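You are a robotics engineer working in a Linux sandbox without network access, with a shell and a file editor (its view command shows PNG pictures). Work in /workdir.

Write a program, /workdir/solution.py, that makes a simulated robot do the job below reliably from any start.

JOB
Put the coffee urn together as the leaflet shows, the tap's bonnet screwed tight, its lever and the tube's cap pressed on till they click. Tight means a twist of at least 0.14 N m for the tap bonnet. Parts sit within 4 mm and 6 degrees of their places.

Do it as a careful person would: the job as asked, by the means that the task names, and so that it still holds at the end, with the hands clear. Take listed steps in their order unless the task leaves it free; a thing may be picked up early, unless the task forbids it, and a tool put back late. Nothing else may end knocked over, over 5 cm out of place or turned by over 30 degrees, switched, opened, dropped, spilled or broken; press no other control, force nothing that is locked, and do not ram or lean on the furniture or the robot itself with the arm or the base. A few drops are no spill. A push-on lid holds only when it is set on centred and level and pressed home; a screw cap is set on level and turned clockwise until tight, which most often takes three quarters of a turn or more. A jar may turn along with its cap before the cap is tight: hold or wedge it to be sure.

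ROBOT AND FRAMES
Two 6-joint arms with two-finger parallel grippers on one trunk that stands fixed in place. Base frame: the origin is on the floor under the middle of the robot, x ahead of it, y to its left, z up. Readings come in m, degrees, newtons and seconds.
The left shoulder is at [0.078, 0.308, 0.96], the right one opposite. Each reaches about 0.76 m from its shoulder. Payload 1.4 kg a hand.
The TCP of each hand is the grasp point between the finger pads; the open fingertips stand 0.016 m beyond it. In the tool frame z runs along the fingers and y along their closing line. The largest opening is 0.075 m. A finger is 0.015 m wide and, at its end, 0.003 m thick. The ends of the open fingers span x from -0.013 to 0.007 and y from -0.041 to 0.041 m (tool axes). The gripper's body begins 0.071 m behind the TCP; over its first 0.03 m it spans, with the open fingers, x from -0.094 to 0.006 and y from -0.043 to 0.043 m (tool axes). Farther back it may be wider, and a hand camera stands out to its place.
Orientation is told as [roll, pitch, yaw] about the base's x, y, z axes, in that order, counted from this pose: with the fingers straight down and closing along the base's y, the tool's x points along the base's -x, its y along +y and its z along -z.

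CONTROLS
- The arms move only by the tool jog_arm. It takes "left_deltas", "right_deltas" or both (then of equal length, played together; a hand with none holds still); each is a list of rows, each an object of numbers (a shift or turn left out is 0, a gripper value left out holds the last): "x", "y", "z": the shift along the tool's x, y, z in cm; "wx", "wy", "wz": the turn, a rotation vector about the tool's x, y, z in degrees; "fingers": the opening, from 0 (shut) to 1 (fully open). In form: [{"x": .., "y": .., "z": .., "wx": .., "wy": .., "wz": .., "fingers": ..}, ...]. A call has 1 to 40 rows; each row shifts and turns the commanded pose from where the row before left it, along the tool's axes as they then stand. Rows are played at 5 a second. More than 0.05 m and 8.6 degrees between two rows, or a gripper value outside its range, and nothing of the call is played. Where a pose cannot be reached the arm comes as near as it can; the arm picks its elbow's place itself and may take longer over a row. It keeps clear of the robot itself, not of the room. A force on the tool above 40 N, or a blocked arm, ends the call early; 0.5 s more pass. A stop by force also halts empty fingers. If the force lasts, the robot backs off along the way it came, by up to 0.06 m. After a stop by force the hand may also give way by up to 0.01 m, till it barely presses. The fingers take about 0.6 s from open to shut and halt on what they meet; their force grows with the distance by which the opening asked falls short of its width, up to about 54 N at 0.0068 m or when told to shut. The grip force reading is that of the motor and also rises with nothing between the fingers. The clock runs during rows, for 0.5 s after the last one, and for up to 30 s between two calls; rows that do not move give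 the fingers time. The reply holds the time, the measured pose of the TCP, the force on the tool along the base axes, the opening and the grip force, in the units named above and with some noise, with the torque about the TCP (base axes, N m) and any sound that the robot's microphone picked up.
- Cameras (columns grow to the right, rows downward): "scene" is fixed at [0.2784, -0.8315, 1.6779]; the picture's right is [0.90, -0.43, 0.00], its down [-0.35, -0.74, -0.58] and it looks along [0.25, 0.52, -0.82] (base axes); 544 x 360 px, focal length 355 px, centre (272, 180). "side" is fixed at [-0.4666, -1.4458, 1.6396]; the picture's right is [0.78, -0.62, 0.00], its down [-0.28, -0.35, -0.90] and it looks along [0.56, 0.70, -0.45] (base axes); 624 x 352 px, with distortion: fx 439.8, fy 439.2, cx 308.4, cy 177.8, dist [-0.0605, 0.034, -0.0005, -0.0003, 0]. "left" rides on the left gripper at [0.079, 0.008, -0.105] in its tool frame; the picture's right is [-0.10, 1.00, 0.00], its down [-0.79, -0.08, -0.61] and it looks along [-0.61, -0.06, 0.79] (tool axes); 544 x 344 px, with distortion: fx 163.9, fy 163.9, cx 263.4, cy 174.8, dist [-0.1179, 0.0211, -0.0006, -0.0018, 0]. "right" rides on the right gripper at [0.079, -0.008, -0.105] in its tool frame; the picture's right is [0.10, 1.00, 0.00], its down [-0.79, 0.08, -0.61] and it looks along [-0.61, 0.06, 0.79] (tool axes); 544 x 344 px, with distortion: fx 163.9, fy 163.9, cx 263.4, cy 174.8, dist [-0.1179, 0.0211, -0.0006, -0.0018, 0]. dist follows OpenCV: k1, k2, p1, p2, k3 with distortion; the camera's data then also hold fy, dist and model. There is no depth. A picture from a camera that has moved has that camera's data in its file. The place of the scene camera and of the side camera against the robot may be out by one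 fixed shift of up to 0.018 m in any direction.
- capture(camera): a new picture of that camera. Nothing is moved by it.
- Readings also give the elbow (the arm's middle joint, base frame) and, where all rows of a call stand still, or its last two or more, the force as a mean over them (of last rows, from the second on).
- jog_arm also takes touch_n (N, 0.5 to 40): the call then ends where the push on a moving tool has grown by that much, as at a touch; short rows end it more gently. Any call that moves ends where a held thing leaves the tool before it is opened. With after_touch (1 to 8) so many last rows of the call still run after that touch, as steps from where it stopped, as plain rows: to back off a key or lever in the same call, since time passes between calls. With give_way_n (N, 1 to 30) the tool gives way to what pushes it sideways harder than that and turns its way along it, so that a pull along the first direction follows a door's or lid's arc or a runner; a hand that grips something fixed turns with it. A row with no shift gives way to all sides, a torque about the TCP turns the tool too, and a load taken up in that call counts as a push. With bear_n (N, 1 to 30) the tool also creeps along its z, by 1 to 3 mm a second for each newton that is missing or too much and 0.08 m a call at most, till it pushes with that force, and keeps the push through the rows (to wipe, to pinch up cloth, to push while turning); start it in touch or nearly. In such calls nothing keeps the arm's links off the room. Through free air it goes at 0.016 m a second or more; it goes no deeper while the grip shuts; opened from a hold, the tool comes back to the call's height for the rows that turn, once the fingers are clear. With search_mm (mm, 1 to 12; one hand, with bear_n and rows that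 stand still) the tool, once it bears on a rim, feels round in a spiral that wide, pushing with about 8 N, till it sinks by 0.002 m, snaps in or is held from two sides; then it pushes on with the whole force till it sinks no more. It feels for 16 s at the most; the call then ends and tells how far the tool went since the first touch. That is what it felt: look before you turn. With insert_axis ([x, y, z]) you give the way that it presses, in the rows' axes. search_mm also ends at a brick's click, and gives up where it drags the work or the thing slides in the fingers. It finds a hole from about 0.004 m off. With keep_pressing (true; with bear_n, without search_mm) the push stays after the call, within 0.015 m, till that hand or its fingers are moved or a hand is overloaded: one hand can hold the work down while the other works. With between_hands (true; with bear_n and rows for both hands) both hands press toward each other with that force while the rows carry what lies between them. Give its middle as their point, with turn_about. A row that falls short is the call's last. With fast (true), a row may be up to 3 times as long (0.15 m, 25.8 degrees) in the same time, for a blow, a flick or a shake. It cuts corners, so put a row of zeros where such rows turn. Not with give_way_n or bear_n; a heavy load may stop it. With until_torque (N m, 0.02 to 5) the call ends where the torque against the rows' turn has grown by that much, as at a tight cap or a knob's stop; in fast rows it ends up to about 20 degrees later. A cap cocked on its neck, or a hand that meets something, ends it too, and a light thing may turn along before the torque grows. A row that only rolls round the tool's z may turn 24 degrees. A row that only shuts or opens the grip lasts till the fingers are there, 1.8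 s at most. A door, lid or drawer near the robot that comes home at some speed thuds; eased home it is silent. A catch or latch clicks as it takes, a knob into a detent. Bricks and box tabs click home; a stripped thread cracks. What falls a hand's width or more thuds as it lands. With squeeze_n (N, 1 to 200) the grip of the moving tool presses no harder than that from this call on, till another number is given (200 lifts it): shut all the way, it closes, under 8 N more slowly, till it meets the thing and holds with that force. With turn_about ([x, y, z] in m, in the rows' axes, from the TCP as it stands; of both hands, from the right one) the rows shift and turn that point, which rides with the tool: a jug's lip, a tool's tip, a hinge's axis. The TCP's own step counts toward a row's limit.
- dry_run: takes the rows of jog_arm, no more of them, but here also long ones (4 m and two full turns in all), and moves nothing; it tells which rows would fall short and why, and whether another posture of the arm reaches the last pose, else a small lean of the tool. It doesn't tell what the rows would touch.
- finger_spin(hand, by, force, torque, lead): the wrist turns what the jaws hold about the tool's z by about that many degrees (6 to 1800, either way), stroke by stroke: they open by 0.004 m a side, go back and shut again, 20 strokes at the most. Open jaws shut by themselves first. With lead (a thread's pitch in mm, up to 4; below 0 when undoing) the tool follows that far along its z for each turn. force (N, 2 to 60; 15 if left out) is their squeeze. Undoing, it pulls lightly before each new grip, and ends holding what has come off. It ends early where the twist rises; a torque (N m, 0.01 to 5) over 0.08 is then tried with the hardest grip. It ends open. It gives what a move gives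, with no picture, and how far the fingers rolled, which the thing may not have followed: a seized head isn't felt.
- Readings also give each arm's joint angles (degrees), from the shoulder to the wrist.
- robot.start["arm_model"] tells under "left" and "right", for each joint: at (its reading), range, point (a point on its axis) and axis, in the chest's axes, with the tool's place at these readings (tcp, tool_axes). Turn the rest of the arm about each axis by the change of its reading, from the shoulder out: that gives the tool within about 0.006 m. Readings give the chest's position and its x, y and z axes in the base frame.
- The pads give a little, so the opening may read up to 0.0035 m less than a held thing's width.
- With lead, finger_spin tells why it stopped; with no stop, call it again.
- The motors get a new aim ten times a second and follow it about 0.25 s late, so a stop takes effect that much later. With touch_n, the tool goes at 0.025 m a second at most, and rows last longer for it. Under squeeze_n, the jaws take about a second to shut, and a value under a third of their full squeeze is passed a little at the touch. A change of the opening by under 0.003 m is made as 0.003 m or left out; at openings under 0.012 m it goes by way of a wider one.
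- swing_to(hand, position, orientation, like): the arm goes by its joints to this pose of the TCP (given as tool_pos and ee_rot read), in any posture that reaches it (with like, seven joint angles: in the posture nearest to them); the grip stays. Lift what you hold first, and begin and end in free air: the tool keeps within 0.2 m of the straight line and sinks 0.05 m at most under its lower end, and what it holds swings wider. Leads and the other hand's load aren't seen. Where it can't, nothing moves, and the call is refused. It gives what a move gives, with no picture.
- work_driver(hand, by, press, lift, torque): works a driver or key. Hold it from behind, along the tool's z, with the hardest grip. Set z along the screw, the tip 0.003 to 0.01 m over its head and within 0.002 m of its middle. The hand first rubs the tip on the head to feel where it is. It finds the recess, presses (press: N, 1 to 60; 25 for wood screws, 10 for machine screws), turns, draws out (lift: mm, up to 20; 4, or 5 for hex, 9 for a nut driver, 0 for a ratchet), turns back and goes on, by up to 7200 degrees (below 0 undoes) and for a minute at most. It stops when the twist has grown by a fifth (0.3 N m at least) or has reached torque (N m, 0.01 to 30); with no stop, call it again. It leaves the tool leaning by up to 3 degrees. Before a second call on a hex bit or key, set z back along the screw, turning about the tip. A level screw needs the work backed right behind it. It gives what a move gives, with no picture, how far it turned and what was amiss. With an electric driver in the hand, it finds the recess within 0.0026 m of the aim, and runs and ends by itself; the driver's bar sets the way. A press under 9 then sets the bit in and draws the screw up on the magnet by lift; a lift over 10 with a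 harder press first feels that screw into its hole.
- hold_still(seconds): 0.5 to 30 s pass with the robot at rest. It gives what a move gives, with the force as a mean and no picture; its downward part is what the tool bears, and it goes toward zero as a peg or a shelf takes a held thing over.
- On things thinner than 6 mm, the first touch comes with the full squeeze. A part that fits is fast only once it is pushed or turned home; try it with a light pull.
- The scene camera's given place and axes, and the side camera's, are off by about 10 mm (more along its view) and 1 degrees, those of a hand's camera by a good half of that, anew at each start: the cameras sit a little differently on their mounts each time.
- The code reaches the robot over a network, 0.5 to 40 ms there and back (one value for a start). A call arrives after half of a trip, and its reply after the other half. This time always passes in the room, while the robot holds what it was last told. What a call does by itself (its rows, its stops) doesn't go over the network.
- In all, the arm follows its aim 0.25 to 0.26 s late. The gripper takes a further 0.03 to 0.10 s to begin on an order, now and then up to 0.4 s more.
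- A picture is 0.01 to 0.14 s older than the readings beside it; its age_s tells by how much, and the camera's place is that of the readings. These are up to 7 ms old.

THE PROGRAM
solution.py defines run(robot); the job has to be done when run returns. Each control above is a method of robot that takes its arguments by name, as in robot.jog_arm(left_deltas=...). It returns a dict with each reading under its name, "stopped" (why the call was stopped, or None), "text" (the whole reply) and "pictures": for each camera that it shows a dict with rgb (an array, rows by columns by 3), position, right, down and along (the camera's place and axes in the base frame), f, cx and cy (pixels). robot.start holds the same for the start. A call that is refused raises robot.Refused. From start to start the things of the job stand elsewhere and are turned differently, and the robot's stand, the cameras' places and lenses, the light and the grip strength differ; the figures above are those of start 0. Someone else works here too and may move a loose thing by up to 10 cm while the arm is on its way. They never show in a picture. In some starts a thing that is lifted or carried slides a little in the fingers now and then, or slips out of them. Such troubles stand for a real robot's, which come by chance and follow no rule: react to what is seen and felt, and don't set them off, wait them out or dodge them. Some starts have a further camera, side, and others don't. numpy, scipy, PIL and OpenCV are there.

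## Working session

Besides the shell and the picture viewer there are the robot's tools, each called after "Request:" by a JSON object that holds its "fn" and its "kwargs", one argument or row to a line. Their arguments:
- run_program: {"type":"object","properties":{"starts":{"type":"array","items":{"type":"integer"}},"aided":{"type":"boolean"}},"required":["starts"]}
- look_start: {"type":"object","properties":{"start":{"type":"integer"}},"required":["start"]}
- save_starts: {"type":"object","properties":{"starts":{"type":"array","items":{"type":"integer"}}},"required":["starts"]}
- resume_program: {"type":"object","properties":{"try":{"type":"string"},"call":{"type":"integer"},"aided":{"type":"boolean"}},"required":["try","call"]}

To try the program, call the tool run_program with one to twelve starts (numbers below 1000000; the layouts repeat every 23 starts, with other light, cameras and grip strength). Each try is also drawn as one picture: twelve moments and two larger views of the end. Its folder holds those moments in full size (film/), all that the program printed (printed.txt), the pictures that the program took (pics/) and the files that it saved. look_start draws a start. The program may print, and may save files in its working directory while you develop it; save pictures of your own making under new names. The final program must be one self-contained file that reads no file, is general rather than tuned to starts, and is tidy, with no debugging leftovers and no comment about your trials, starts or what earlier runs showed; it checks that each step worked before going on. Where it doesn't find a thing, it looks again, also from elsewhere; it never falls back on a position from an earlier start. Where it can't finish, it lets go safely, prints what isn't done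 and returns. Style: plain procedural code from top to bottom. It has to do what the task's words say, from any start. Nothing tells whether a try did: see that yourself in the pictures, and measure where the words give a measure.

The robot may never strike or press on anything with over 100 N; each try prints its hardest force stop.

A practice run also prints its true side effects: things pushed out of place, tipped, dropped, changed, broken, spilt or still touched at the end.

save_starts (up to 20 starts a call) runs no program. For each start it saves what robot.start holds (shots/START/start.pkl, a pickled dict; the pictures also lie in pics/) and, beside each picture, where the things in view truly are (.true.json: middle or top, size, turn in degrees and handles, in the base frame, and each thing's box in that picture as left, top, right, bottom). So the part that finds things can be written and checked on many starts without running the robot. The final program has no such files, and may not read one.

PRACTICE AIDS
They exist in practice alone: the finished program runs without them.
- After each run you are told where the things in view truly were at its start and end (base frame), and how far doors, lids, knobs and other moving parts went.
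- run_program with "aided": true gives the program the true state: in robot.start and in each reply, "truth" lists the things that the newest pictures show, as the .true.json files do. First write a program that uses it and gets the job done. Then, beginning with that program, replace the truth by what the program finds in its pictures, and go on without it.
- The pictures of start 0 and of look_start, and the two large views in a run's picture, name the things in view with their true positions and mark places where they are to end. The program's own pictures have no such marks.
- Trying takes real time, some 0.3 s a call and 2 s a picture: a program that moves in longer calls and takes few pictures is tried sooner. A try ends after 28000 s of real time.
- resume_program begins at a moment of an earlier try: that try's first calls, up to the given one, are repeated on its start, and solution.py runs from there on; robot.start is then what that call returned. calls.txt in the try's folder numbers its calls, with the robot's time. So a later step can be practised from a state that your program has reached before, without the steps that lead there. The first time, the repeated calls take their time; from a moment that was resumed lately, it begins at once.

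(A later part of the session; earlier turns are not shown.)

```bash
cd /workdir && cat src/d_vision.py src/d_vision2.py
```

```text
# ---------------------------------------------------------------- edges in pictures

def project(picture, points):
    """Pixels of points given in the camera's axes; far outside the picture for what it cannot see."""
    depth = np.maximum(points[..., 2], 1e-3)
    x, y = points[..., 0] / depth, points[..., 1] / depth
    k1, k2, p1, p2, k3 = map(float, picture.get("dist", np.zeros(5)))
    r = np.minimum(x * x + y * y, 9)
    scale = 1 + r * (k1 + r * (k2 + r * k3))
    u = (x * scale + 2 * p1 * x * y + p2 * (r + 2 * x * x)) * picture["f"] + (picture["cx"] - 0.5)
    v = (y * scale + 2 * p2 * x * y + p1 * (r + 2 * y * y)) * picture.get("fy", picture["f"]) + (picture["cy"] - 0.5)
    return np.clip(np.stack([u, v], -1), -9000, 9000)


def colours(image, pixels):
    flat = pixels.reshape(-1, 2).astype(np.float32)
    grid = np.resize(flat, (len(flat) // 1000 + 1, min(len(flat), 1000) or 1, 2))
    values = cv2.remap(image, grid, None, cv2.INTER_LINEAR)
    return values.reshape((-1,) + image.shape[2:])[:len(flat)].reshape(pixels.shape[:-1] + image.shape[2:])


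def edge_samples(solids, spacing):
    """Points on the edges of solids. Each has a place, a direction and the normals of the two faces that meet there.
    A point on a round side has the axis as its place, and a radius: it goes round with the eye."""
    rows, (ex, ey, ez) = [], np.eye(3)

    def add(solid, cue, place, along, first, second, outward, rule, radius=0.0):
        place = np.atleast_2d(place)
        vectors = [np.broadcast_to(v, place.shape) @ solid["at"][:3, :3].T for v in (along, first, second, outward)]
        rows.append([carry(solid["at"], place)] + vectors + [np.full(len(place), v) for v in (cue, rule, radius)])

    def spread(half):
        count = int(np.clip(2 * half / spacing, 2, 40))
        return ((np.arange(count) + 0.5) / count * 2 - 1)[:, None] * half

    def ring(r):
        around = np.linspace(0, 2 * np.pi, int(np.clip(2 * np.pi * r / spacing, 10, 90)), endpoint=False)[:, None]
        return np.cos(around) * ex + np.sin(around) * ey

    for solid in solids:
        hx, hy, hz, radius, bore = solid["size"]
        for kind, cue in solid["edges"].items():
            rule, end = {"lip": "always", "hole": "always", "collar": "facing"}.get(kind, "contour"), -ez if kind == "bottom" else ez
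            if radius < 1 and kind == "sides":
                for side in (-1, 1):
                    add(solid, cue, spread(hz) * ez, ez, ex, ex, 0 * ez, "always", side * radius)
            elif radius < 1 and kind == "bead":
                for side in (-1, 1):
                    add(solid, cue, (radius - hz) * ring(radius), np.cross(ez, ring(radius)), ex, ex, 0 * ez, "always", side * hz)
            elif radius < 1 and kind == "band":
                for side in (-1, 1):
                    out = ring(2 * radius)
                    add(solid, cue, radius * out + side * hz * ez, np.cross(ez, out), out, out, side * ez, "facing")
            elif radius < 1:
                r = bore if kind == "hole" else radius
                out = ring(r)
                add(solid, cue, r * out + hz * end, np.cross(ez, out), out, end, {"always": out, "facing": ez}.get(rule, out + end), rule)
            else:
                for out, along, a, b in ((ex, ey, hx, hy), (ey, -ex, hy, hx), (-ex, -ey, hx, hy), (-ey, ex, hy, hx)):
                    if kind == "sides":
                        add(solid, cue, a * out + b * along + spread(hz) * ez, ez, out, along, out + along, rule)
                    else:
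                        add(solid, cue, a * out + spread(b) * along + hz * end, along, out, end, out + end * (rule == "contour"), rule)
    return dict(zip(("place", "along", "first", "second", "outward", "cue", "rule", "radius"), map(np.concatenate, zip(*rows))))


def finger_edges(width):
    """The inner and outer edges of the fingertips and their ends, in the tool's axes."""
    lines = [((-6, 0, 10), (-34, 0, -29), (-1, -1, 0), 12), ((5, 4, 13), (6, 7.9, -10), (1, 1, 0), 10), ((4.8, 0.8, 16), (4.8, 2.2, 16), (0, 0, 1), 3)]
    rows = []
    for a, b, outward, count in lines:
        for side in (-1, 1):
            place = (np.linspace(a, b, count) + [0, 500 * width, 0]) * [1, side, 1] / 1000
            along, out = np.tile(unit(place[-1] - place[0]), (count, 1)), np.tile(np.multiply(outward, [1.0, side, 1]), (count, 1))
            rows.append([place, along, out, out, out] + [np.full(count, v) for v in (DARK, "always", 0.0)])
    return dict(zip(("place", "along", "first", "second", "outward", "cue", "rule", "radius"), map(np.concatenate, zip(*rows))))


def outline(samples, poses):
    """The edge points of a thing at these poses in the camera's axes: their places in the thing's axes, the outward
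    direction square to the edge and the line of sight, and whether the edge shows."""
    sight = inverse(poses)[..., None, :3, 3].astype(np.float32) - samples["place"].astype(np.float32)
    along, radius = samples["along"].astype(np.float32), samples["radius"][:, None].astype(np.float32)
    toward = sight - (sight * along).sum(-1, keepdims=True) * along
    cosine = np.minimum(np.abs(radius) / (length(toward)[..., None] + 1e-9), 1)
    toward = unit(toward)
    square = np.cross(along, toward)
    out = cosine * toward + np.sign(radius) * np.sqrt(1 - cosine ** 2) * square
    first, second = (sight * samples["first"]).sum(-1) > 0, (sight * samples["second"]).sum(-1) > 0
    shows = np.where(samples["rule"] == "contour", first != second, (samples["rule"] == "always") | first)
    outward = square * np.sign((square * (out + samples["outward"].astype(np.float32))).sum(-1, keepdims=True))
    return samples["place"].astype(np.float32) + np.abs(radius) * out, outward, shows


def contrast(step, level, cue):
    """How well a step in colour across an edge agrees with the cue."""
    return np.where(cue == ANY, length(step) / 2.5, (step * CUES[cue]).sum(-1)) / (level + 30)


def edge_scores(picture, samples, poses, reach):
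    """For each pose and edge point, -0.5 to 1 for how well an edge within reach (pixels) agrees; whether it is in the
    clear part of the picture; and whether it faces the camera."""
    places, outward, faces = outline(samples, poses)
    poses = poses.astype(np.float32)
    points = carry(poses, places)
    across = outward @ np.swapaxes(poses[..., :3, :3], -1, -2) * (length(points)[..., None] * np.float32(reach / picture["f"]))
    pixels = project(picture, points - across), project(picture, points + across)
    inner, outer = (colours(picture["soft" if np.mean(reach) > 2 else "fine"], p) for p in pixels)
    shows = faces & (colours(picture["clear"], pixels[0]) > 250) & (colours(picture["clear"], pixels[1]) > 250)
    return np.clip(contrast(outer - inner, (inner + outer).mean(-1) / 2, samples["cue"]) / 0.22, -0.5, 1), shows, faces


def hidden(solids, eye, points):
    """Which points lie behind one of the solids, seen from the eye."""
    back, size = solids
    start = carry(back, eye[None])
    way = carry(back, points) - start
    way = np.where(np.abs(way) < 1e-9, 1e-9, way)
    a, b = (-size[:, None, :3] - start) / way, (size[:, None, :3] - start) / way
    near, far = np.maximum(np.minimum(a, b).max(-1), 0), np.minimum(np.maximum(a, b).min(-1), 1 - 0.003 / length(way))
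    square, middle = (way[..., :2] ** 2).sum(-1), -(way[..., :2] * start[..., :2]).sum(-1)
    middle /= square
    miss = (start[..., :2] ** 2).sum(-1) - square * middle ** 2
    outer, inner = (np.sqrt(np.maximum(np.maximum(size[:, k, None], 0) ** 2 - miss, 0) / square) for k in (3, 4))
    near, far = np.maximum(near, middle - outer), np.minimum(far, middle + outer)
    return ((near < far) & ((near < middle - inner) | (far > middle + inner))).any(0)


def unhidden(picture, name, samples, pose):
    """Which edge points no thing or arm hides, for a pose of the thing in the camera's axes."""
    if name in SIDE:
        return np.ones(len(samples["cue"]), bool)
    places, outward, _ = outline(samples, pose)
    points, camera = carry(pose, places + 0.0005 * outward), pose_of(picture["camera"])
    others = {other: pose_of(other) for other in SHAPES if sure(other) and other != name}
    arms = [solid for hand in SIDE if ON[picture["camera"]] != hand for solid in arm_solids(hand, angles(hand))]
    return ~hidden(solids_of({**others, name: camera @ pose}, arms), camera[:3, 3], carry(camera, points))


def blank(picture, clear, corners, grow):
    """Blank out what lies between these points, given in the camera's axes."""
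    points = np.concatenate([np.linspace(a, corners, 4).reshape(-1, 3) for a in corners[::len(corners) // 12 + 1]] + [corners])
    points = points[points[:, 2] > 0.3 * length(points)]
    if len(points):
        hull = cv2.convexHull(np.round(project(picture, points)).astype(np.int32))
        cv2.fillConvexPoly(clear, hull, 0)
        cv2.polylines(clear, [hull], True, 0, 2 * grow)


def mask_the_hand(picture):
    """Blank out the picture's border and the camera's own gripper."""
    picture["clear"] = np.pad(np.full(np.subtract(picture["rgb"].shape[:2], 6), 255, np.uint8), 3)
    if ON[picture["camera"]] in SIDE:
        finger = np.array([(5, 0, 16), (-4, 0, 16), (5, 3, 16), (6, 16, -32), (6, 24, -50), (6, 24, -76), (-62, 0, -58), (6, 0, -70)])
        finger = finger + [0, 500 * picture["width"], 0]
        body = [(x, y, z) for x in (-94, 6) for y in (-46, 46) for z in (-60, -105)] + [(-15, y, -135) for y in (-30, 30)]
        for corners in (finger, finger * [1, -1, 1], np.array(body)):
            blank(picture, picture["clear"], carry(inverse(POSE[picture["camera"]]), corners / 1000), 2)


def prepare(camera, picture):
    """A picture, with all that is needed to read it now or later."""
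    image = picture["rgb"].astype(np.float32)
    picture = dict(picture, camera=f"{camera} camera", angles={hand: angles(hand) for hand in SIDE}, width=opening(camera) if camera in SIDE else 0,
                   fine=cv2.GaussianBlur(image, (0, 0), 0.6), soft=cv2.GaussianBlur(image, (0, 0), 1.4))
    mask_the_hand(picture)
    return picture


def photograph(camera):
    return prepare(camera, call("capture", camera=camera)["pictures"][camera])


def motion_in_picture(picture, pose, places):
    """The pixels of points on a thing, and how they move with small shifts and turns of the thing."""
    pixels = project(picture, carry(pose @ nudge(np.r_[np.zeros((1, 6)), 1e-5 * np.eye(6)]), places.astype(float)))
    return pixels[0], np.moveaxis(pixels[1:] - pixels[0], 0, -1) / 1e-5


def nearest_edges(picture, pixels, normals, cue, reach):
    """How far along each normal the edge lies (pixels), and its strength."""
    steps = np.arange(-reach - 1.5, reach + 1.6, 0.5)
    line = pixels[:, None] + steps[:, None] * normals[:, None]
    profile = sum(colours(picture["fine"], line + k * normals[:, None, ::-1] * [-1, 1]) for k in (-0.8, 0, 0.8)) / 3
    strength = contrast(profile[:, 2:] - profile[:, :-2], profile.mean((1, 2))[:, None], cue[:, None])
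    peak = (strength[:, 1:-1] >= strength[:, 2:]) & (strength[:, 1:-1] > strength[:, :-2])
    merit = peak * np.clip(strength[:, 1:-1], 0, 0.25) ** 0.7 * np.exp(-0.5 * (steps[2:-2] / (0.8 * reach)) ** 2)
    best = merit.argmax(1)
    before, at, after = (strength[np.arange(len(best)), best + k] for k in range(3))
    found = merit.max(1) > 0
    return found * (steps[2:-2][best] + 0.25 * (before - after) / np.minimum(before - 2 * at + after, -1e-9)), found * at


def fit(picture, name, expected, covariance, solids=None):
    """Fit the edges of a thing (or of a hand's fingers) to a picture, near its expected pose in the camera's axes.
    Gives the measured pose, its weight, the share of the edge points that agree and their number; None if too little shows."""
    if name in SIDE:
        samples = finger_edges(picture["width"])
        picture = dict(picture, clear=np.full_like(picture["clear"], 255))
    else:
        solids = solids or SHAPES[name]
        gap = min(length(carry(expected, np.array([s["at"][:3, 3] for s in solids]))))
        samples = edge_samples(solids, 2.5 * max(gap, 0.1) / picture["f"])
    prior = np.linalg.inv(covariance + doubt(0.01, 0.01, 0.001, 0.001))

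    def showing(pose):
        keep = edge_scores(picture, samples, pose, 1)[1]
        keep = keep & unhidden(picture, name, samples, pose) if keep.any() else keep
        return {key: value[keep] for key, value in samples.items()}

    best, cloud, part = np.zeros(6), covariance, showing(expected)
    for round_ in range(6):
        if len(part["cue"]) < 8:
            return None
        motion = motion_in_picture(picture, expected @ nudge(best), outline(part, expected)[0])[1]
        spread = np.sqrt(np.einsum("nij,jk,nik->n", motion, cloud, motion).mean())
        if spread < 1.0:
            break
        few = {key: value[::len(value) // 70 + 1] for key, value in part.items()}
        guesses = np.r_[[best], RANDOM.multivariate_normal(best, cloud * 1.5, int(np.clip(200 * spread, 300, 2500)), check_valid="ignore")]
        scores, shows, _ = edge_scores(picture, few, expected @ nudge(guesses), np.clip(spread / 2.5, 1.3, 4))
        order = np.argsort(-(scores * shows).mean(1) + 0.006 * np.einsum("ki,ij,kj->k", guesses, prior, guesses))
        elite = guesses[order[:15]]
        best, cloud = elite[0], 0.35 * (elite - elite[0]).T @ (elite - elite[0]) / 15 + 0.06 * cloud
        part = showing(expected @ nudge(best)) if round_ < 2 else part

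    for reach in (3.5, 2.5, 2):
        pose = expected @ nudge(best)
        part = showing(pose)
        if len(part["cue"]) < 8:
            return None
        places, outward, _ = outline(part, pose)
        pixels, motion = motion_in_picture(picture, pose, places)
        normals = unit(np.einsum("nij,nj->ni", motion[..., :3], part["along"]))[:, ::-1] * [-1, 1]
        normals *= np.sign(np.einsum("ni,nij,nj->n", normals, motion[..., :3], outward))[:, None]
        offset, strength = nearest_edges(picture, pixels, normals, part["cue"], reach)
        # The seventh unknown lets all edges lie a little too far out or in, as blur makes them.
        slope = np.c_[np.einsum("ni,nij->nj", normals, motion), np.ones(len(offset))]
        step, pull = np.zeros(7), np.diag([0.0] * 6 + [1 / 0.35 ** 2])
        for _ in range(4):
            weights = np.clip((strength - 0.025) / 0.08, 0, 1) / (1 + ((offset - slope @ step) / (reach / 3)) ** 2) / (0.25 + len(offset) / 100)
            normal = (slope.T * weights) @ slope + pull
            step = np.linalg.solve(normal + np.pad(prior, (0, 1)), (slope.T * weights) @ offset - np.r_[prior @ best, 0])
        best = apart(expected, pose @ nudge(step[:6]))
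    weight = normal[:6, :6] - np.outer(normal[6, :6], normal[6, :6]) / normal[6, 6]
    loose = np.linalg.solve(normal + np.pad(prior, (0, 1)) * 1e-3, (slope.T * weights) @ (offset - slope @ step))
    agree = (np.abs(offset - slope @ step) < 1.0) & (strength > 0.035)
    return dict(pose=expected @ nudge(best), ahead=loose[:6], weight=weight, share=agree.mean(), count=len(agree), surprise=best @ prior @ best)


# ---------------------------------------------------------------- finding and following the things

SEEN, ABSENT = 0.55, 0.33   # shares of a thing's edges that agree with a picture


def recall(picture):
    """Let the filter's arms stand as they did when the picture was taken."""
    for hand in SIDE:
        set_angles(hand, picture["angles"][hand])


def trial(picture, name, solids=None, move=0.0):
    """Fit a thing where the filter expects it; it may also have made a move of this covariance."""
    expected, matrix = relative(picture["camera"], name)
    return fit(picture, name, expected, matrix @ NOW["doubt"] @ matrix.T + move, solids)


def observe(picture, name, solids=None, moves=()):
    """Correct the filter by a thing in a picture. Gives the share of its edges that agree, and nan if it is out of sight.
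    The thing is taken to have made one of the moves where that fits the picture much better."""
    def merit(fitted):
        return fitted["share"] - 0.012 * fitted["surprise"]

    found, made = trial(picture, name, solids), None
    if found is None:
        return np.nan
    for move in moves:
        other = trial(picture, name, solids, move) if merit(found) < 0.85 else None
        if other and other["count"] > 0.7 * found["count"] and merit(other) > max(0.58, merit(found) + 0.08):
            found, made = other, move
    if found["share"] < SEEN or found["surprise"] > 25:
        return min(found["share"], 0.9 * SEEN)
    if made is not None:
        add_doubt(name, made)
    weight = np.linalg.solve(found["weight"] @ doubt(0.2, 0.2, 0.1, 0.1) + np.eye(6), found["weight"])
    correct(picture["camera"], name, found["pose"], weight, found["ahead"])
    return found["share"]


def unexplained(picture, name):
    """The picture with the arms and all other known things blanked out."""
    clear, back = picture["clear"].copy(), inverse(pose_of(picture["camera"]))
    solids = [(pose_of(other), solid) for other in SHAPES if sure(other) and other != name for solid in SHAPES[other]]
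    solids += [(np.eye(4), solid) for hand in SIDE if ON[picture["camera"]] != hand for solid in arm_solids(hand, angles(hand))]
    for pose, solid in solids:
        blank(picture, clear, carry(back @ pose, skin(solid)), 1)
    return dict(picture, clear=clear)


def likeness(picture, solids, poses, step):
    """For each pose in the room: the share of the edges that agree with the picture, and the share that is in view."""
    seen, result = (inverse(pose_of(picture["camera"])) @ poses).astype(np.float32), np.zeros((2, len(poses)))
    samples = edge_samples(solids, 0.006)
    middle = carry(seen, samples["place"].mean(0)[None])[:, 0]
    chosen = np.flatnonzero(colours(np.ones_like(picture["clear"]), project(picture, middle)) > 0)
    for count, share in ((14, 1.0), (70, 0.08)):
        few = {key: value[np.linspace(0, len(value) - 1, count).astype(int)] for key, value in samples.items()}
        chosen = chosen[np.argsort(-result[0, chosen])[:int(share * len(chosen)) + 300]]
        result[0] = 0
        for part in np.array_split(chosen, len(chosen) // 2000 + 1) if len(chosen) else ():
            reach = np.clip(0.7 * step * picture["f"] / length(middle[part]), 1.6, 5)[:, None, None]
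            scores, shows, faces = edge_scores(picture, few, seen[part], reach)
            result[:, part] = np.array([(scores * shows).sum(1), shows.sum(1)]) / (faces.sum(1) + 1)
    return result


def seek(name, pictures, solids, step, yaws=(0.0,), blur=0.012, height=TABLE):
    """The few poses in reach at which the solids, standing upright, agree best with the pictures."""
    grid = np.stack(np.meshgrid(np.arange(-0.1, 1.0, step), np.arange(-1.05, 1.05, step), yaws, indexing="ij"), -1)
    near = np.min([length(grid[..., :2] - shoulder(hand)[:2]) for hand in SIDE], 0)
    free = (near > 0.15) & (near < (0.95 if name == LEAFLET else 0.85))
    poses = standing(*grid[free].T, height)
    agree, view, sharp = np.zeros((3,) + free.shape)
    for picture in pictures:
        recall(picture)
        maps = np.zeros((2,) + free.shape)
        maps[:, free] = likeness(unexplained(picture, name), solids, poses, step)
        size = 2 * int(round(blur / step)) + 1
        agree, view, sharp = agree + maximum_filter(maps[0], (size, size, 1)), view + maps[1], sharp + maps[0]
    merit = ((0.8 * agree + 0.2 * sharp) / (view + 1.5))[free]
    best, least = [], max(0.2, 0.7 * merit.max())
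    while merit.max() > least and len(best) < 4:
        best.append(poses[merit.argmax()])
        merit[length(poses[:, :2, 3] - best[-1][:2, 3]) < 0.04] = 0
    return best
```

```bash
cd /workdir && cat src/e_motion.py src/f_survey.py
```

```text
# ---------------------------------------------------------------- keeping clear

def solids_of(poses, more=()):
    """The solids of these things, as the inverses of their poses and their sizes."""
    solids = [(pose @ s["at"], s["size"]) for name, pose in poses.items() for s in SHAPES[name]]
    solids += [(s["at"], s["size"]) for s in more]
    return inverse(np.array([s[0] for s in solids])), np.array([s[1] for s in solids])


def distances(solids, points, most=0.1):
    """From each point to the nearest solid; negative inside."""
    back, size = solids
    flat = points.reshape(-1, 3)
    low, high = flat.min(0), flat.max(0)
    centres = -np.einsum("sji,sj->si", back[:, :3, :3], back[:, :3, 3])
    near = length(centres - np.clip(centres, low, high)) < length(size[:, :3]) + most
    back, size = back[near].astype(np.float32), size[near].astype(np.float32)[..., None]
    x, y, z = (np.abs(back[:, k, :3] @ flat.T.astype(np.float32) + back[:, k, 3:]) for k in range(3))
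    r = np.sqrt(x * x + y * y)
    side = np.maximum(np.maximum(x - size[:, 0], y - size[:, 1]), np.maximum(r - size[:, 3], size[:, 4] - r))
    z -= size[:, 2]
    gap = np.sqrt(np.maximum(side, 0) ** 2 + np.maximum(z, 0) ** 2) + np.minimum(np.maximum(side, z), 0)
    return gap.min(0, initial=most).reshape(points.shape[:-1])


def skin(solid):
    """Points all over a solid."""
    hx, hy, hz, radius, _ = solid["size"]
    around = np.linspace(0, 2 * np.pi, max(6, int(min(radius, 0.1) * 360)), endpoint=False)
    ring = [(radius * np.cos(a), radius * np.sin(a)) for a in around] if radius < 1 else [(i * hx, j * hy) for i in (-1, 1) for j in (-1, 1)]
    levels = np.linspace(-hz, hz, int(hz / 0.012) + 2) if hz > 0.003 else [-hz]
    return carry(solid["at"], np.array([(x, y, z) for x, y in ring for z in levels]))


SKINS = {name: np.concatenate([skin(solid) for solid in SHAPES[name]]) for name in SHAPES}


def placed_things():
    return {name: pose_of(name) for name in SHAPES if name in POSE and name not in HELD.values()}


def arm_balls(hand, q, tool_balls):
    """Centres and radii of the balls of an arm, from the forearm on, at joint angles q."""
    frames = links(hand, q)[1:3] + (true_tool(hand, q),)
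    groups = ARM_BALLS[1:] + [tool_balls]
    return np.concatenate([carry(f, g[:, :3]) for f, g in zip(frames, groups)], -2), np.concatenate([g[:, 3] for g in groups])


def tool_balls(hand, width=None, load=True):
    balls = hand_balls(opening(hand) if width is None else width)
    if load and hand in HELD:
        balls = np.r_[balls, np.pad(carry(POSE[HELD[hand]], SKINS[HELD[hand]]), ((0, 0), (0, 1)))]
    return balls


def arm_solids(hand, q):
    """An arm as a few solids, for the other arm to keep clear of."""
    upper, fore, wrist, tool = links(hand, q)
    return [tube(50, -50, 310, at=upper), tube(45, 0, 285, at=fore @ shift(z=0.06) @ turn("y", 90)), block(65, 38, -38, 80, at=wrist @ shift(0.03)),
            block(52, 60, -170, -45, at=tool @ shift(-0.044)), block(20, 50, -45, 16, at=tool @ shift(-0.012)), block(50, 25, -135, -85, at=tool @ shift(0.055))]


def room(changes=(), arm=None):
    """All that has to be kept clear of: the things (some perhaps elsewhere, or None for away), the table, the trunk and an arm."""
    poses = {name: pose for name, pose in dict(placed_things(), **dict(changes)).items() if pose is not None}
    return solids_of(poses, SURROUNDINGS + (arm_solids(arm, angles(arm)) if arm else []))


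def clearance(hand, q, solids, balls):
    """How far the arm stays from the solids and from its own upper arm, for each set of joint angles."""
    q = np.atleast_2d(q)
    result = np.full(len(q), -1.0)
    ahead = (turn("z", SIDE[hand] * q[:, 0]) @ shift(*-shoulder(hand)) @ links(hand, q)[2])[:, 0, 3]
    usable = np.flatnonzero((slack(q) > 0) & (ahead > 0.08))
    for part in np.array_split(usable, len(usable) // 40 + 1) if len(usable) else ():
        centres, radii = arm_balls(hand, q[part], balls)
        result[part] = (distances(solids, centres) - radii).min(1)
        own = carry(inverse(links(hand, q[part])[0]), centres[:, 9:])
        own[..., 2] -= np.clip(own[..., 2], -0.05, UPPER_ARM)
        result[part] = np.minimum(result[part], (length(own) - radii[9:]).min(1) - 0.06)
    return result


def between(a, b, step=1.5):
    return np.linspace(a, b, int(np.abs(b - a).max() / step) + 2)


def route(hand, start, goal, solids, balls, margin):
    """Waypoints in joint space from start to goal that keep the margin, or None (two trees grown toward each other)."""
    at_ends = clearance(hand, np.array([start, goal]), solids, balls)

    def free_share(a, b):
        line = between(a, b)
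        need = np.minimum(margin, np.min([gap - 0.002 + 0.0006 * np.abs(line - end).max(1) for gap, end in zip(at_ends, (start, goal))], 0))
        for k in range(0, len(line), 20):
            bad = np.flatnonzero(clearance(hand, line[k:k + 20], solids, balls) < need[k:k + 20])
            if len(bad):
                return max(0, k + bad[0] - 2) / (len(line) - 1)
        return 1.0

    def grow(tree, toward):
        nearest = int(np.argmin([length(node - toward) for node, _ in tree]))
        share = free_share(tree[nearest][0], toward)
        if share > 0:
            tree.append((tree[nearest][0] + share * (toward - tree[nearest][0]), nearest))
        return share

    def branch(tree):
        nodes, k = [], len(tree) - 1
        while k is not None:
            nodes.append(tree[k][0])
            k = tree[k][1]
        return nodes

    trees = [[(start, None)], [(goal, None)]]
    if grow(trees[0], goal) == 1:
        return [goal]
    for attempt in range(600):
        mine, theirs = trees[attempt % 2], trees[1 - attempt % 2]
        near = start + RANDOM.uniform() * (goal - start) if attempt % 4 < 2 else mine[RANDOM.integers(len(mine))][0]
        sample = np.clip(near + RANDOM.normal([0, -8, -4, 0, 0, 0], [12, 16, 16, 16, 10, 14]) * (1 + attempt / 200), LOW + 3, HIGH - 3)
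        if grow(mine, sample) > 0 and grow(theirs, mine[-1][0]) == 1:
            break
    else:
        return None
    path = branch(trees[0])[::-1] + branch(trees[1])[1:]
    for _ in range(25):
        i, j = np.sort(RANDOM.uniform(0, len(path) - 1, 2))
        a, b = (path[int(k)] + k % 1 * (path[int(k) + 1] - path[int(k)]) for k in (i, j))
        if int(i) < int(j) and free_share(a, b) == 1:
            path = path[:int(i) + 1] + [a, b] + path[int(j) + 1:]
    kept = [start]
    for node, after in zip(path[1:], path[2:]):
        if free_share(kept[-1], after) < 1:
            kept.append(node)
    return kept[1:] + [goal]


# ---------------------------------------------------------------- moving

def rows_along(poses):
    steps = []
    for a, b in zip(poses, poses[1:]):
        way = apart(a, b)
        count = int(max(length(way[:3]) / 0.048, np.degrees(length(way[3:])) / 8.4)) + 1
        steps += [apart(a @ nudge(way * k / count), a @ nudge(way * (k + 1) / count)) for k in range(count)]
    return [dict(zip(("x", "y", "z", "wx", "wy", "wz"), map(float, np.r_[100 * s[:3], np.degrees(s[3:])]))) for s in steps]


def jog(hand, rows, **options):
    """Play the rows; the reply of the last call."""
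    for k in range(0, len(rows), 40):
        reply = call("jog_arm", **{f"{hand}_deltas": rows[k:k + 40]}, **options)
        if reply["stopped"]:
            break
    return reply


def follow(hand, waypoints, pace=1.0):
    """Go through waypoints in joint space, starting and ending gently."""
    q = np.concatenate([between(a, b, 0.25) for a, b in zip([angles(hand)] + waypoints, waypoints)])
    tools = links(hand, q)[3]
    moved = np.diff(tools, axis=0)
    cost = np.maximum(length(moved[:, :3, 3]) / 0.04, np.linalg.norm(moved[:, :3, :3], axis=(1, 2)) / 0.185) / pace
    cost = np.r_[0, np.cumsum(cost)]
    marks = np.r_[0, np.linspace(0.4, cost[-1] - 0.4, int(cost[-1]) + 2), cost[-1]] if cost[-1] > 1 else np.array([0, 0.5, 1]) * cost[-1]
    q = np.stack([np.interp(marks, cost, column) for column in q.T], 1)
    return jog(hand, rows_along(links(hand, q)[3]) + [{}])


def travel(hand, goal, margin=0.02):
    """Take the arm round everything to these joint angles."""
    solids, balls = room(arm=OTHER[hand]), tool_balls(hand)
    if slack(goal) <= 0:
        raise Trouble(f"the {hand} arm does not reach")
    for _ in range(3):
        if np.abs(angles(hand) - goal).max() < 1.5:
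            return
        path = route(hand, angles(hand), goal, solids, balls, margin) or route(hand, angles(hand), goal, solids, balls, margin / 2)
        if path is None:
            raise Trouble(f"the {hand} arm finds no free way")
        reply = follow(hand, path, 0.7 if hand in HELD else 1.0)
        if reply["stopped"]:
            raise Trouble(f"the {hand} arm was stopped: {reply['stopped']}")


def slide(hand, goal, step=0.02, degrees=5, rest=1, **options):
    """Take the true tool straight to a pose."""
    start, way = tool_pose(hand), apart(tool_pose(hand), goal)
    count = int(max(length(way[:3]) / step, np.degrees(length(way[3:])) / degrees)) + 1
    poses = [as_read(hand, start @ nudge(way * k / count)) for k in range(1, count + 1)]
    return jog(hand, rows_along([read_tool(hand)] + poses) + [{}] * rest, **options)


def glide(hand, goal, step=0.02):
    """Slide through what should be free air."""
    reply = slide(hand, goal, step)
    if reply["stopped"]:
        raise Trouble(f"the {hand} hand was stopped: {reply['stopped']}")


def lower(hand, goal):
    """Take the tool gently down to a pose, or as far as it goes."""
    left = np.inf
    for _ in range(4):
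        slide(hand, goal, 0.004, touch_n=6)
        before, left = left, (tool_pose(hand) - goal)[2, 3]
        if left < 0.0015 or before - left < 0.001:
            break


def pushing(hand, q, force):
    """The pose to order so that the soft arm, standing at q, pushes with this force (base axes)."""
    tips = links(hand, q + 0.01 * np.eye(7, 6))[3][:, :3] @ [0, 0, 0.01, 1]
    torques = (tips[:6] - tips[6]) @ force / np.radians(0.01)
    return links(hand, np.clip(q + np.degrees(torques / STIFFNESS), LOW, HIGH))[3]


def tow(hand, tools, lift):
    """Take the tool through these poses against a steady load, lifting with this force. Make up for how far it trails,
    and ease off at the end."""
    ordered = pushing(hand, angles(hand), lift * UP)
    if jog(hand, rows_along([read_tool(hand), ordered]) + [{}])["stopped"]:
        return
    for part in np.array_split(tools, 3) + [tools[-1:]]:
        poses = [read_tool(hand)] + [as_read(hand, tool) for tool in part]
        ordered = ordered @ inverse(poses[0]) @ poses[-1]
        if jog(hand, rows_along(poses) + [{}])["stopped"]:
            return
    jog(hand, rows_along([ordered, read_tool(hand)]) + [{}])


def set_fingers(hand, width, **options):
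    return jog(hand, [{"fingers": float(np.clip(width / OPEN, 0, 1))}], **options)


# ---------------------------------------------------------------- looking round

def station(hand, outward):
    """Joint angles high above all things, from which the hand's camera looks down over the table."""
    tool = shift(*shoulder(hand)) @ turn("z", SIDE[hand] * outward) @ shift(0.29, 0, 0.15) @ pointing(0, 24)
    return joints_for(hand, tool)


def look_round(outward_angles):
    """Pictures from both hands, each at these stations."""
    pictures = []
    for hand in SIDE:
        if hand not in HELD:
            set_fingers(hand, 0.014)
        travel(hand, station(hand, outward_angles[-1]))
    for hand in SIDE:
        for outward in outward_angles:
            travel(hand, station(hand, outward))
            pictures.append(photograph(hand))
    return pictures


def viewpoints(hand, point, distance):
    """Joint angles, clear of everything, from which the hand's camera sees the point from this far; and the camera's places."""
    tools = pointing(np.arange(0.0, 360, 15), np.arange(-10.0, 61, 10)[:, None]).reshape(-1, 4, 4)
    camera = POSE[f"{hand} camera"]
    tools[:, :3, 3] = point - carry(tools @ camera, distance * unit(np.array([[0, -0.45, 1]])))[:, 0]
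    q, eyes, solids = aim(hand, tools), (tools @ camera)[:, :3, 3], room(arm=OTHER[hand])
    usable = (slack(q) > 3) & (eyes[:, 2] > point[2] + 0.2 * distance) & ~hidden(solids, point + 0.02 * UP, eyes)
    usable[usable] = clearance(hand, q[usable], solids, tool_balls(hand)) > 0.03
    return q[usable], eyes[usable]


def look_about(point):
    """Pictures of a place from near by, from several sides."""
    pictures, taken = [], np.array([[0.0, 0.0, 9.0]])
    for hand in [hand for hand in SIDE if hand not in HELD]:
        travel(OTHER[hand], station(OTHER[hand], 45))
        q, eyes = viewpoints(hand, point, 0.3)
        for _ in range(min(2, len(q))):
            k = np.argmax(np.minimum(length(eyes[:, None] - taken).min(1), 0.2) + 0.5 * eyes[:, 2] - length(q - angles(hand)) / 2000)
            travel(hand, q[k], 0.03)
            pictures.append(photograph(hand))
            taken = np.r_[taken, eyes[k:k + 1]]
    return pictures


def placed(solids, pose):
    return [dict(solid, at=pose @ solid["at"]) for solid in solids]


def nearest_first(pictures, name):
    def distance(picture):
        recall(picture)
        return length(relative(picture["camera"], name)[0][:3, 3])
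    return sorted(pictures, key=distance)


def choose(name, candidates, covariance, pictures, solids):
    """The candidate pose that fits best in the pictures nearest to it, if it fits well."""
    merits, before = [], (POSE.get(name), ON.get(name), NOW["doubt"].copy())
    for pose in candidates:
        believe(name, pose, covariance)
        shares = []
        for picture in nearest_first(pictures, name):
            recall(picture)
            found = trial(picture, name, solids) if len(shares) < 4 else None
            shares += [found["share"]] if found else []
        merits.append((sum(shares) + 0.3) / (len(shares) + 0.6))
    POSE[name], ON[name], NOW["doubt"] = before
    if POSE[name] is None:
        del POSE[name], ON[name]
    return candidates[int(np.argmax(merits))] if max(merits, default=0) > 0.68 else None


def confirm(name, pictures, solids=None):
    for picture in nearest_first(pictures, name):
        recall(picture)
        observe(picture, name, solids)


def urn_yaw(pictures):
    """By how much the urn has to be turned for its tap and handles to agree best with the pictures."""
    yaws, merit = np.arange(0.0, 360, 3), np.zeros(120)
    samples = edge_samples(SHAPES[URN][len(URN_BODY):], 0.007)
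    for picture in pictures:
        recall(picture)
        poses = relative(picture["camera"], URN)[0] @ turn("z", yaws)
        scores, shows, _ = edge_scores(picture, samples, poses, 2)
        for k in np.flatnonzero(shows.any(1)):
            merit[k] += ((scores[k] - 0.15) * shows[k] * unhidden(picture, URN, samples, poses[k])).sum()
    return yaws[merit.argmax()]


def loaded_board():
    return SHAPES[BOARD] + [solid for name, pose in ON_BOARD.items() if ON.get(name, BOARD) == BOARD for solid in placed(SHAPES[name], pose)]


# How a thing is sought: the grid's step, how far two pictures may differ about its place (m), and the turns to try.
SEARCH = {URN: (0.012, 0.036, [0.0]), SPREADER: (0.008, 0.016, [0.0]), LID: (0.008, 0.016, [0.0]), BASKET: (0.006, 0.012, [0.0]),
          LEAFLET: (0.025, 0.0, np.arange(-150.0, 20, 7)), BOARD: (0.014, 0.014, np.arange(0.0, 360, 10)), STEM: (0.006, 0.006, [0.0]),
          CAP: (0.005, 0.005, [0.0]), BONNET: (0.005, 0.005, [0.0]), GLASS: (0.004, 0.004, [0.0]),
          LEVER: (0.006, 0.006, np.arange(0.0, 180, 30)), PLUNGER: (0.004, 0.004, [0.0]), SPRING: (0.004, 0.004, [0.0])}


def find(name, pictures):
    step, blur, yaws = SEARCH[name]
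    solids = {URN: URN_BODY, BOARD: loaded_board()}.get(name, SHAPES[name])
    candidates = seek(name, pictures, URN_BODY[2:] if name == URN else solids, step, yaws, blur)
    if name in ON_BOARD and sure(BOARD):
        candidates.append(pose_of(BOARD) @ ON_BOARD[name])
    covariance = doubt(1000 * (blur + step / 2), 0.3, 0.1, (yaws[1] - yaws[0]) * 0.6 if len(yaws) > 1 else 0)
    pose = choose(name, candidates, covariance, pictures, solids)
    if pose is not None:
        believe(name, pose, covariance)
        confirm(name, pictures, solids)
        if name == URN:
            believe(URN, POSE[URN] @ turn("z", urn_yaw(pictures)), doubt(5, 0.3, 0.1, 4))
            confirm(URN, pictures)
        if name == BOARD:
            for part in [part for part in ON_BOARD if part not in ON]:
                believe(part, ON_BOARD[part], doubt(0.7, 0.3, 0.5, 2 * (part == LEVER)), BOARD)
        ASTRAY.discard(name)
    take_readings(NOW["reading"])


def search(pictures=(), doubted=()):
    """Find what is astray, the large things first: they also show how the cameras truly look. Look again from elsewhere
    if need be. A thing that is only doubted stays where it was unless it is found at another place."""
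    pictures = list(pictures)
    ASTRAY.update(doubted)
    for stations in ([-40, 0, 45], [-20, 20, 70], [-50, -10, 35]):
        if ASTRAY:
            pictures += look_round(stations) + [photograph("scene")]
            for name in [name for name in SEARCH if name in ASTRAY]:
                if name in GRIPS and name in POSE and name not in doubted:
                    pictures += look_about(pose_of(name)[:3, 3] + 0.02 * UP)
                find(name, pictures)
            ASTRAY.difference_update(doubted)


def survey():
    pictures = [prepare(hand, NOW["robot"].start["pictures"][hand]) for hand in SIDE]
    for picture, hand in zip(pictures, SIDE):
        observe(picture, hand)
        mask_the_hand(picture)
    ASTRAY.update(name for name in SEARCH if name not in ON_BOARD)
    search(pictures)
    ASTRAY.discard(LEAFLET)


def note_the_table():
    """The table is known to be there between the things that stand on it."""
    points = np.concatenate([carry(pose, SKINS[name]) for name, pose in placed_things().items()])
    NOW["table"] = ConvexHull(points[points[:, 2] < TABLE + 0.03, :2]).equations


def on_table(points):
    """How far within the table's known part the points lie."""
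    return -(points[..., :2] @ NOW["table"][:, :2].T + NOW["table"][:, 2]).max(-1)


def slipping(name, down, across, degrees):
    """The covariance of a thing that may slide (mm) and swivel between the pads."""
    gravity = np.r_[pose_of(ON[name])[2, :3] * [1, 0, 1], 0, 0, 0] * down / 1000
    to_thing = adjoint(inverse(POSE[name]) @ shift(z=GRIPS[name][2] / 1000))
    return to_thing @ (np.diag([across / 1000, 0, across / 1000, 0, np.radians(degrees), 0]) ** 2 + np.outer(gravity, gravity)) @ to_thing.T


def look(hand, *first):
    """Take a picture with the hand's camera and correct the filter by all that it shows, these things first.
    Gives for each thing the share of its edges that agree."""
    picture, shares = photograph(hand), {}
    in_sight = [name for name in SHAPES if sure(name) and name != LEAFLET and (ON[name] != URN or name in (BONNET, LEVER, GLASS, CAP))]
    for name in dict.fromkeys(list(first) + in_sight):
        solids, moves = UP_CLOSE.get(name) if length(relative(hand, name)[0][:3, 3]) < 0.2 else None, []
        if ON[name] in SIDE:
            add_doubt(name, doubt(0.1, 0.1, 0.1, 0) + slipping(name, 0.2, 0.1, 0.4))
            solids, moves = IN_HAND.get(name), [slipping(name, 3, 1.5, 0.7), slipping(name, 3, 1, 4), slipping(name, 5, 2, 12)]
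        elif name in first and ON[name] is None:
            moves = [doubt(3, 0, 0, 2) if name == URN else doubt(8, 0, 0, 0)]
        shares[name] = observe(picture, name, solids, moves)
    return shares


def lose(name):
    ASTRAY.add(name)
    raise Trouble(f"the {name} is not where it was")


def expect(hand, name):
    if not look(hand, name)[name] >= SEEN:
        lose(name)


def sight(hand, name, point, toward):
    """Make sure of a thing by a look or two at this point of it, on the way toward these joint angles."""
    (q, eyes), shares = viewpoints(hand, point, 0.28), []
    while len(q) and len(shares) < 2 and not any(share >= SEEN for share in shares):
        k = np.argmin(length(q - toward))
        travel(hand, q[k])
        shares.append(look(hand, name)[name])
        q, eyes = (v[length(eyes - eyes[k]) > 0.1] for v in (q, eyes))
    if shares and all(share < SEEN for share in shares):
        lose(name)


def take_stock():
    """Go up and look over the table; seek anew what is not where it was."""
    for hand in SIDE:
        travel(hand, station(hand, 0))
    left, right = look("left"), look("right")
    doubted = {name for name in left if ON[name] is None and np.fmax(left[name], right[name]) < SEEN}
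    search(doubted=doubted | {ON[name] for name in ASTRAY if ON.get(name) == BOARD})
    if not sure(URN):
        raise Trouble("the urn is not found")
    if "table" not in NOW:
        note_the_table()
```

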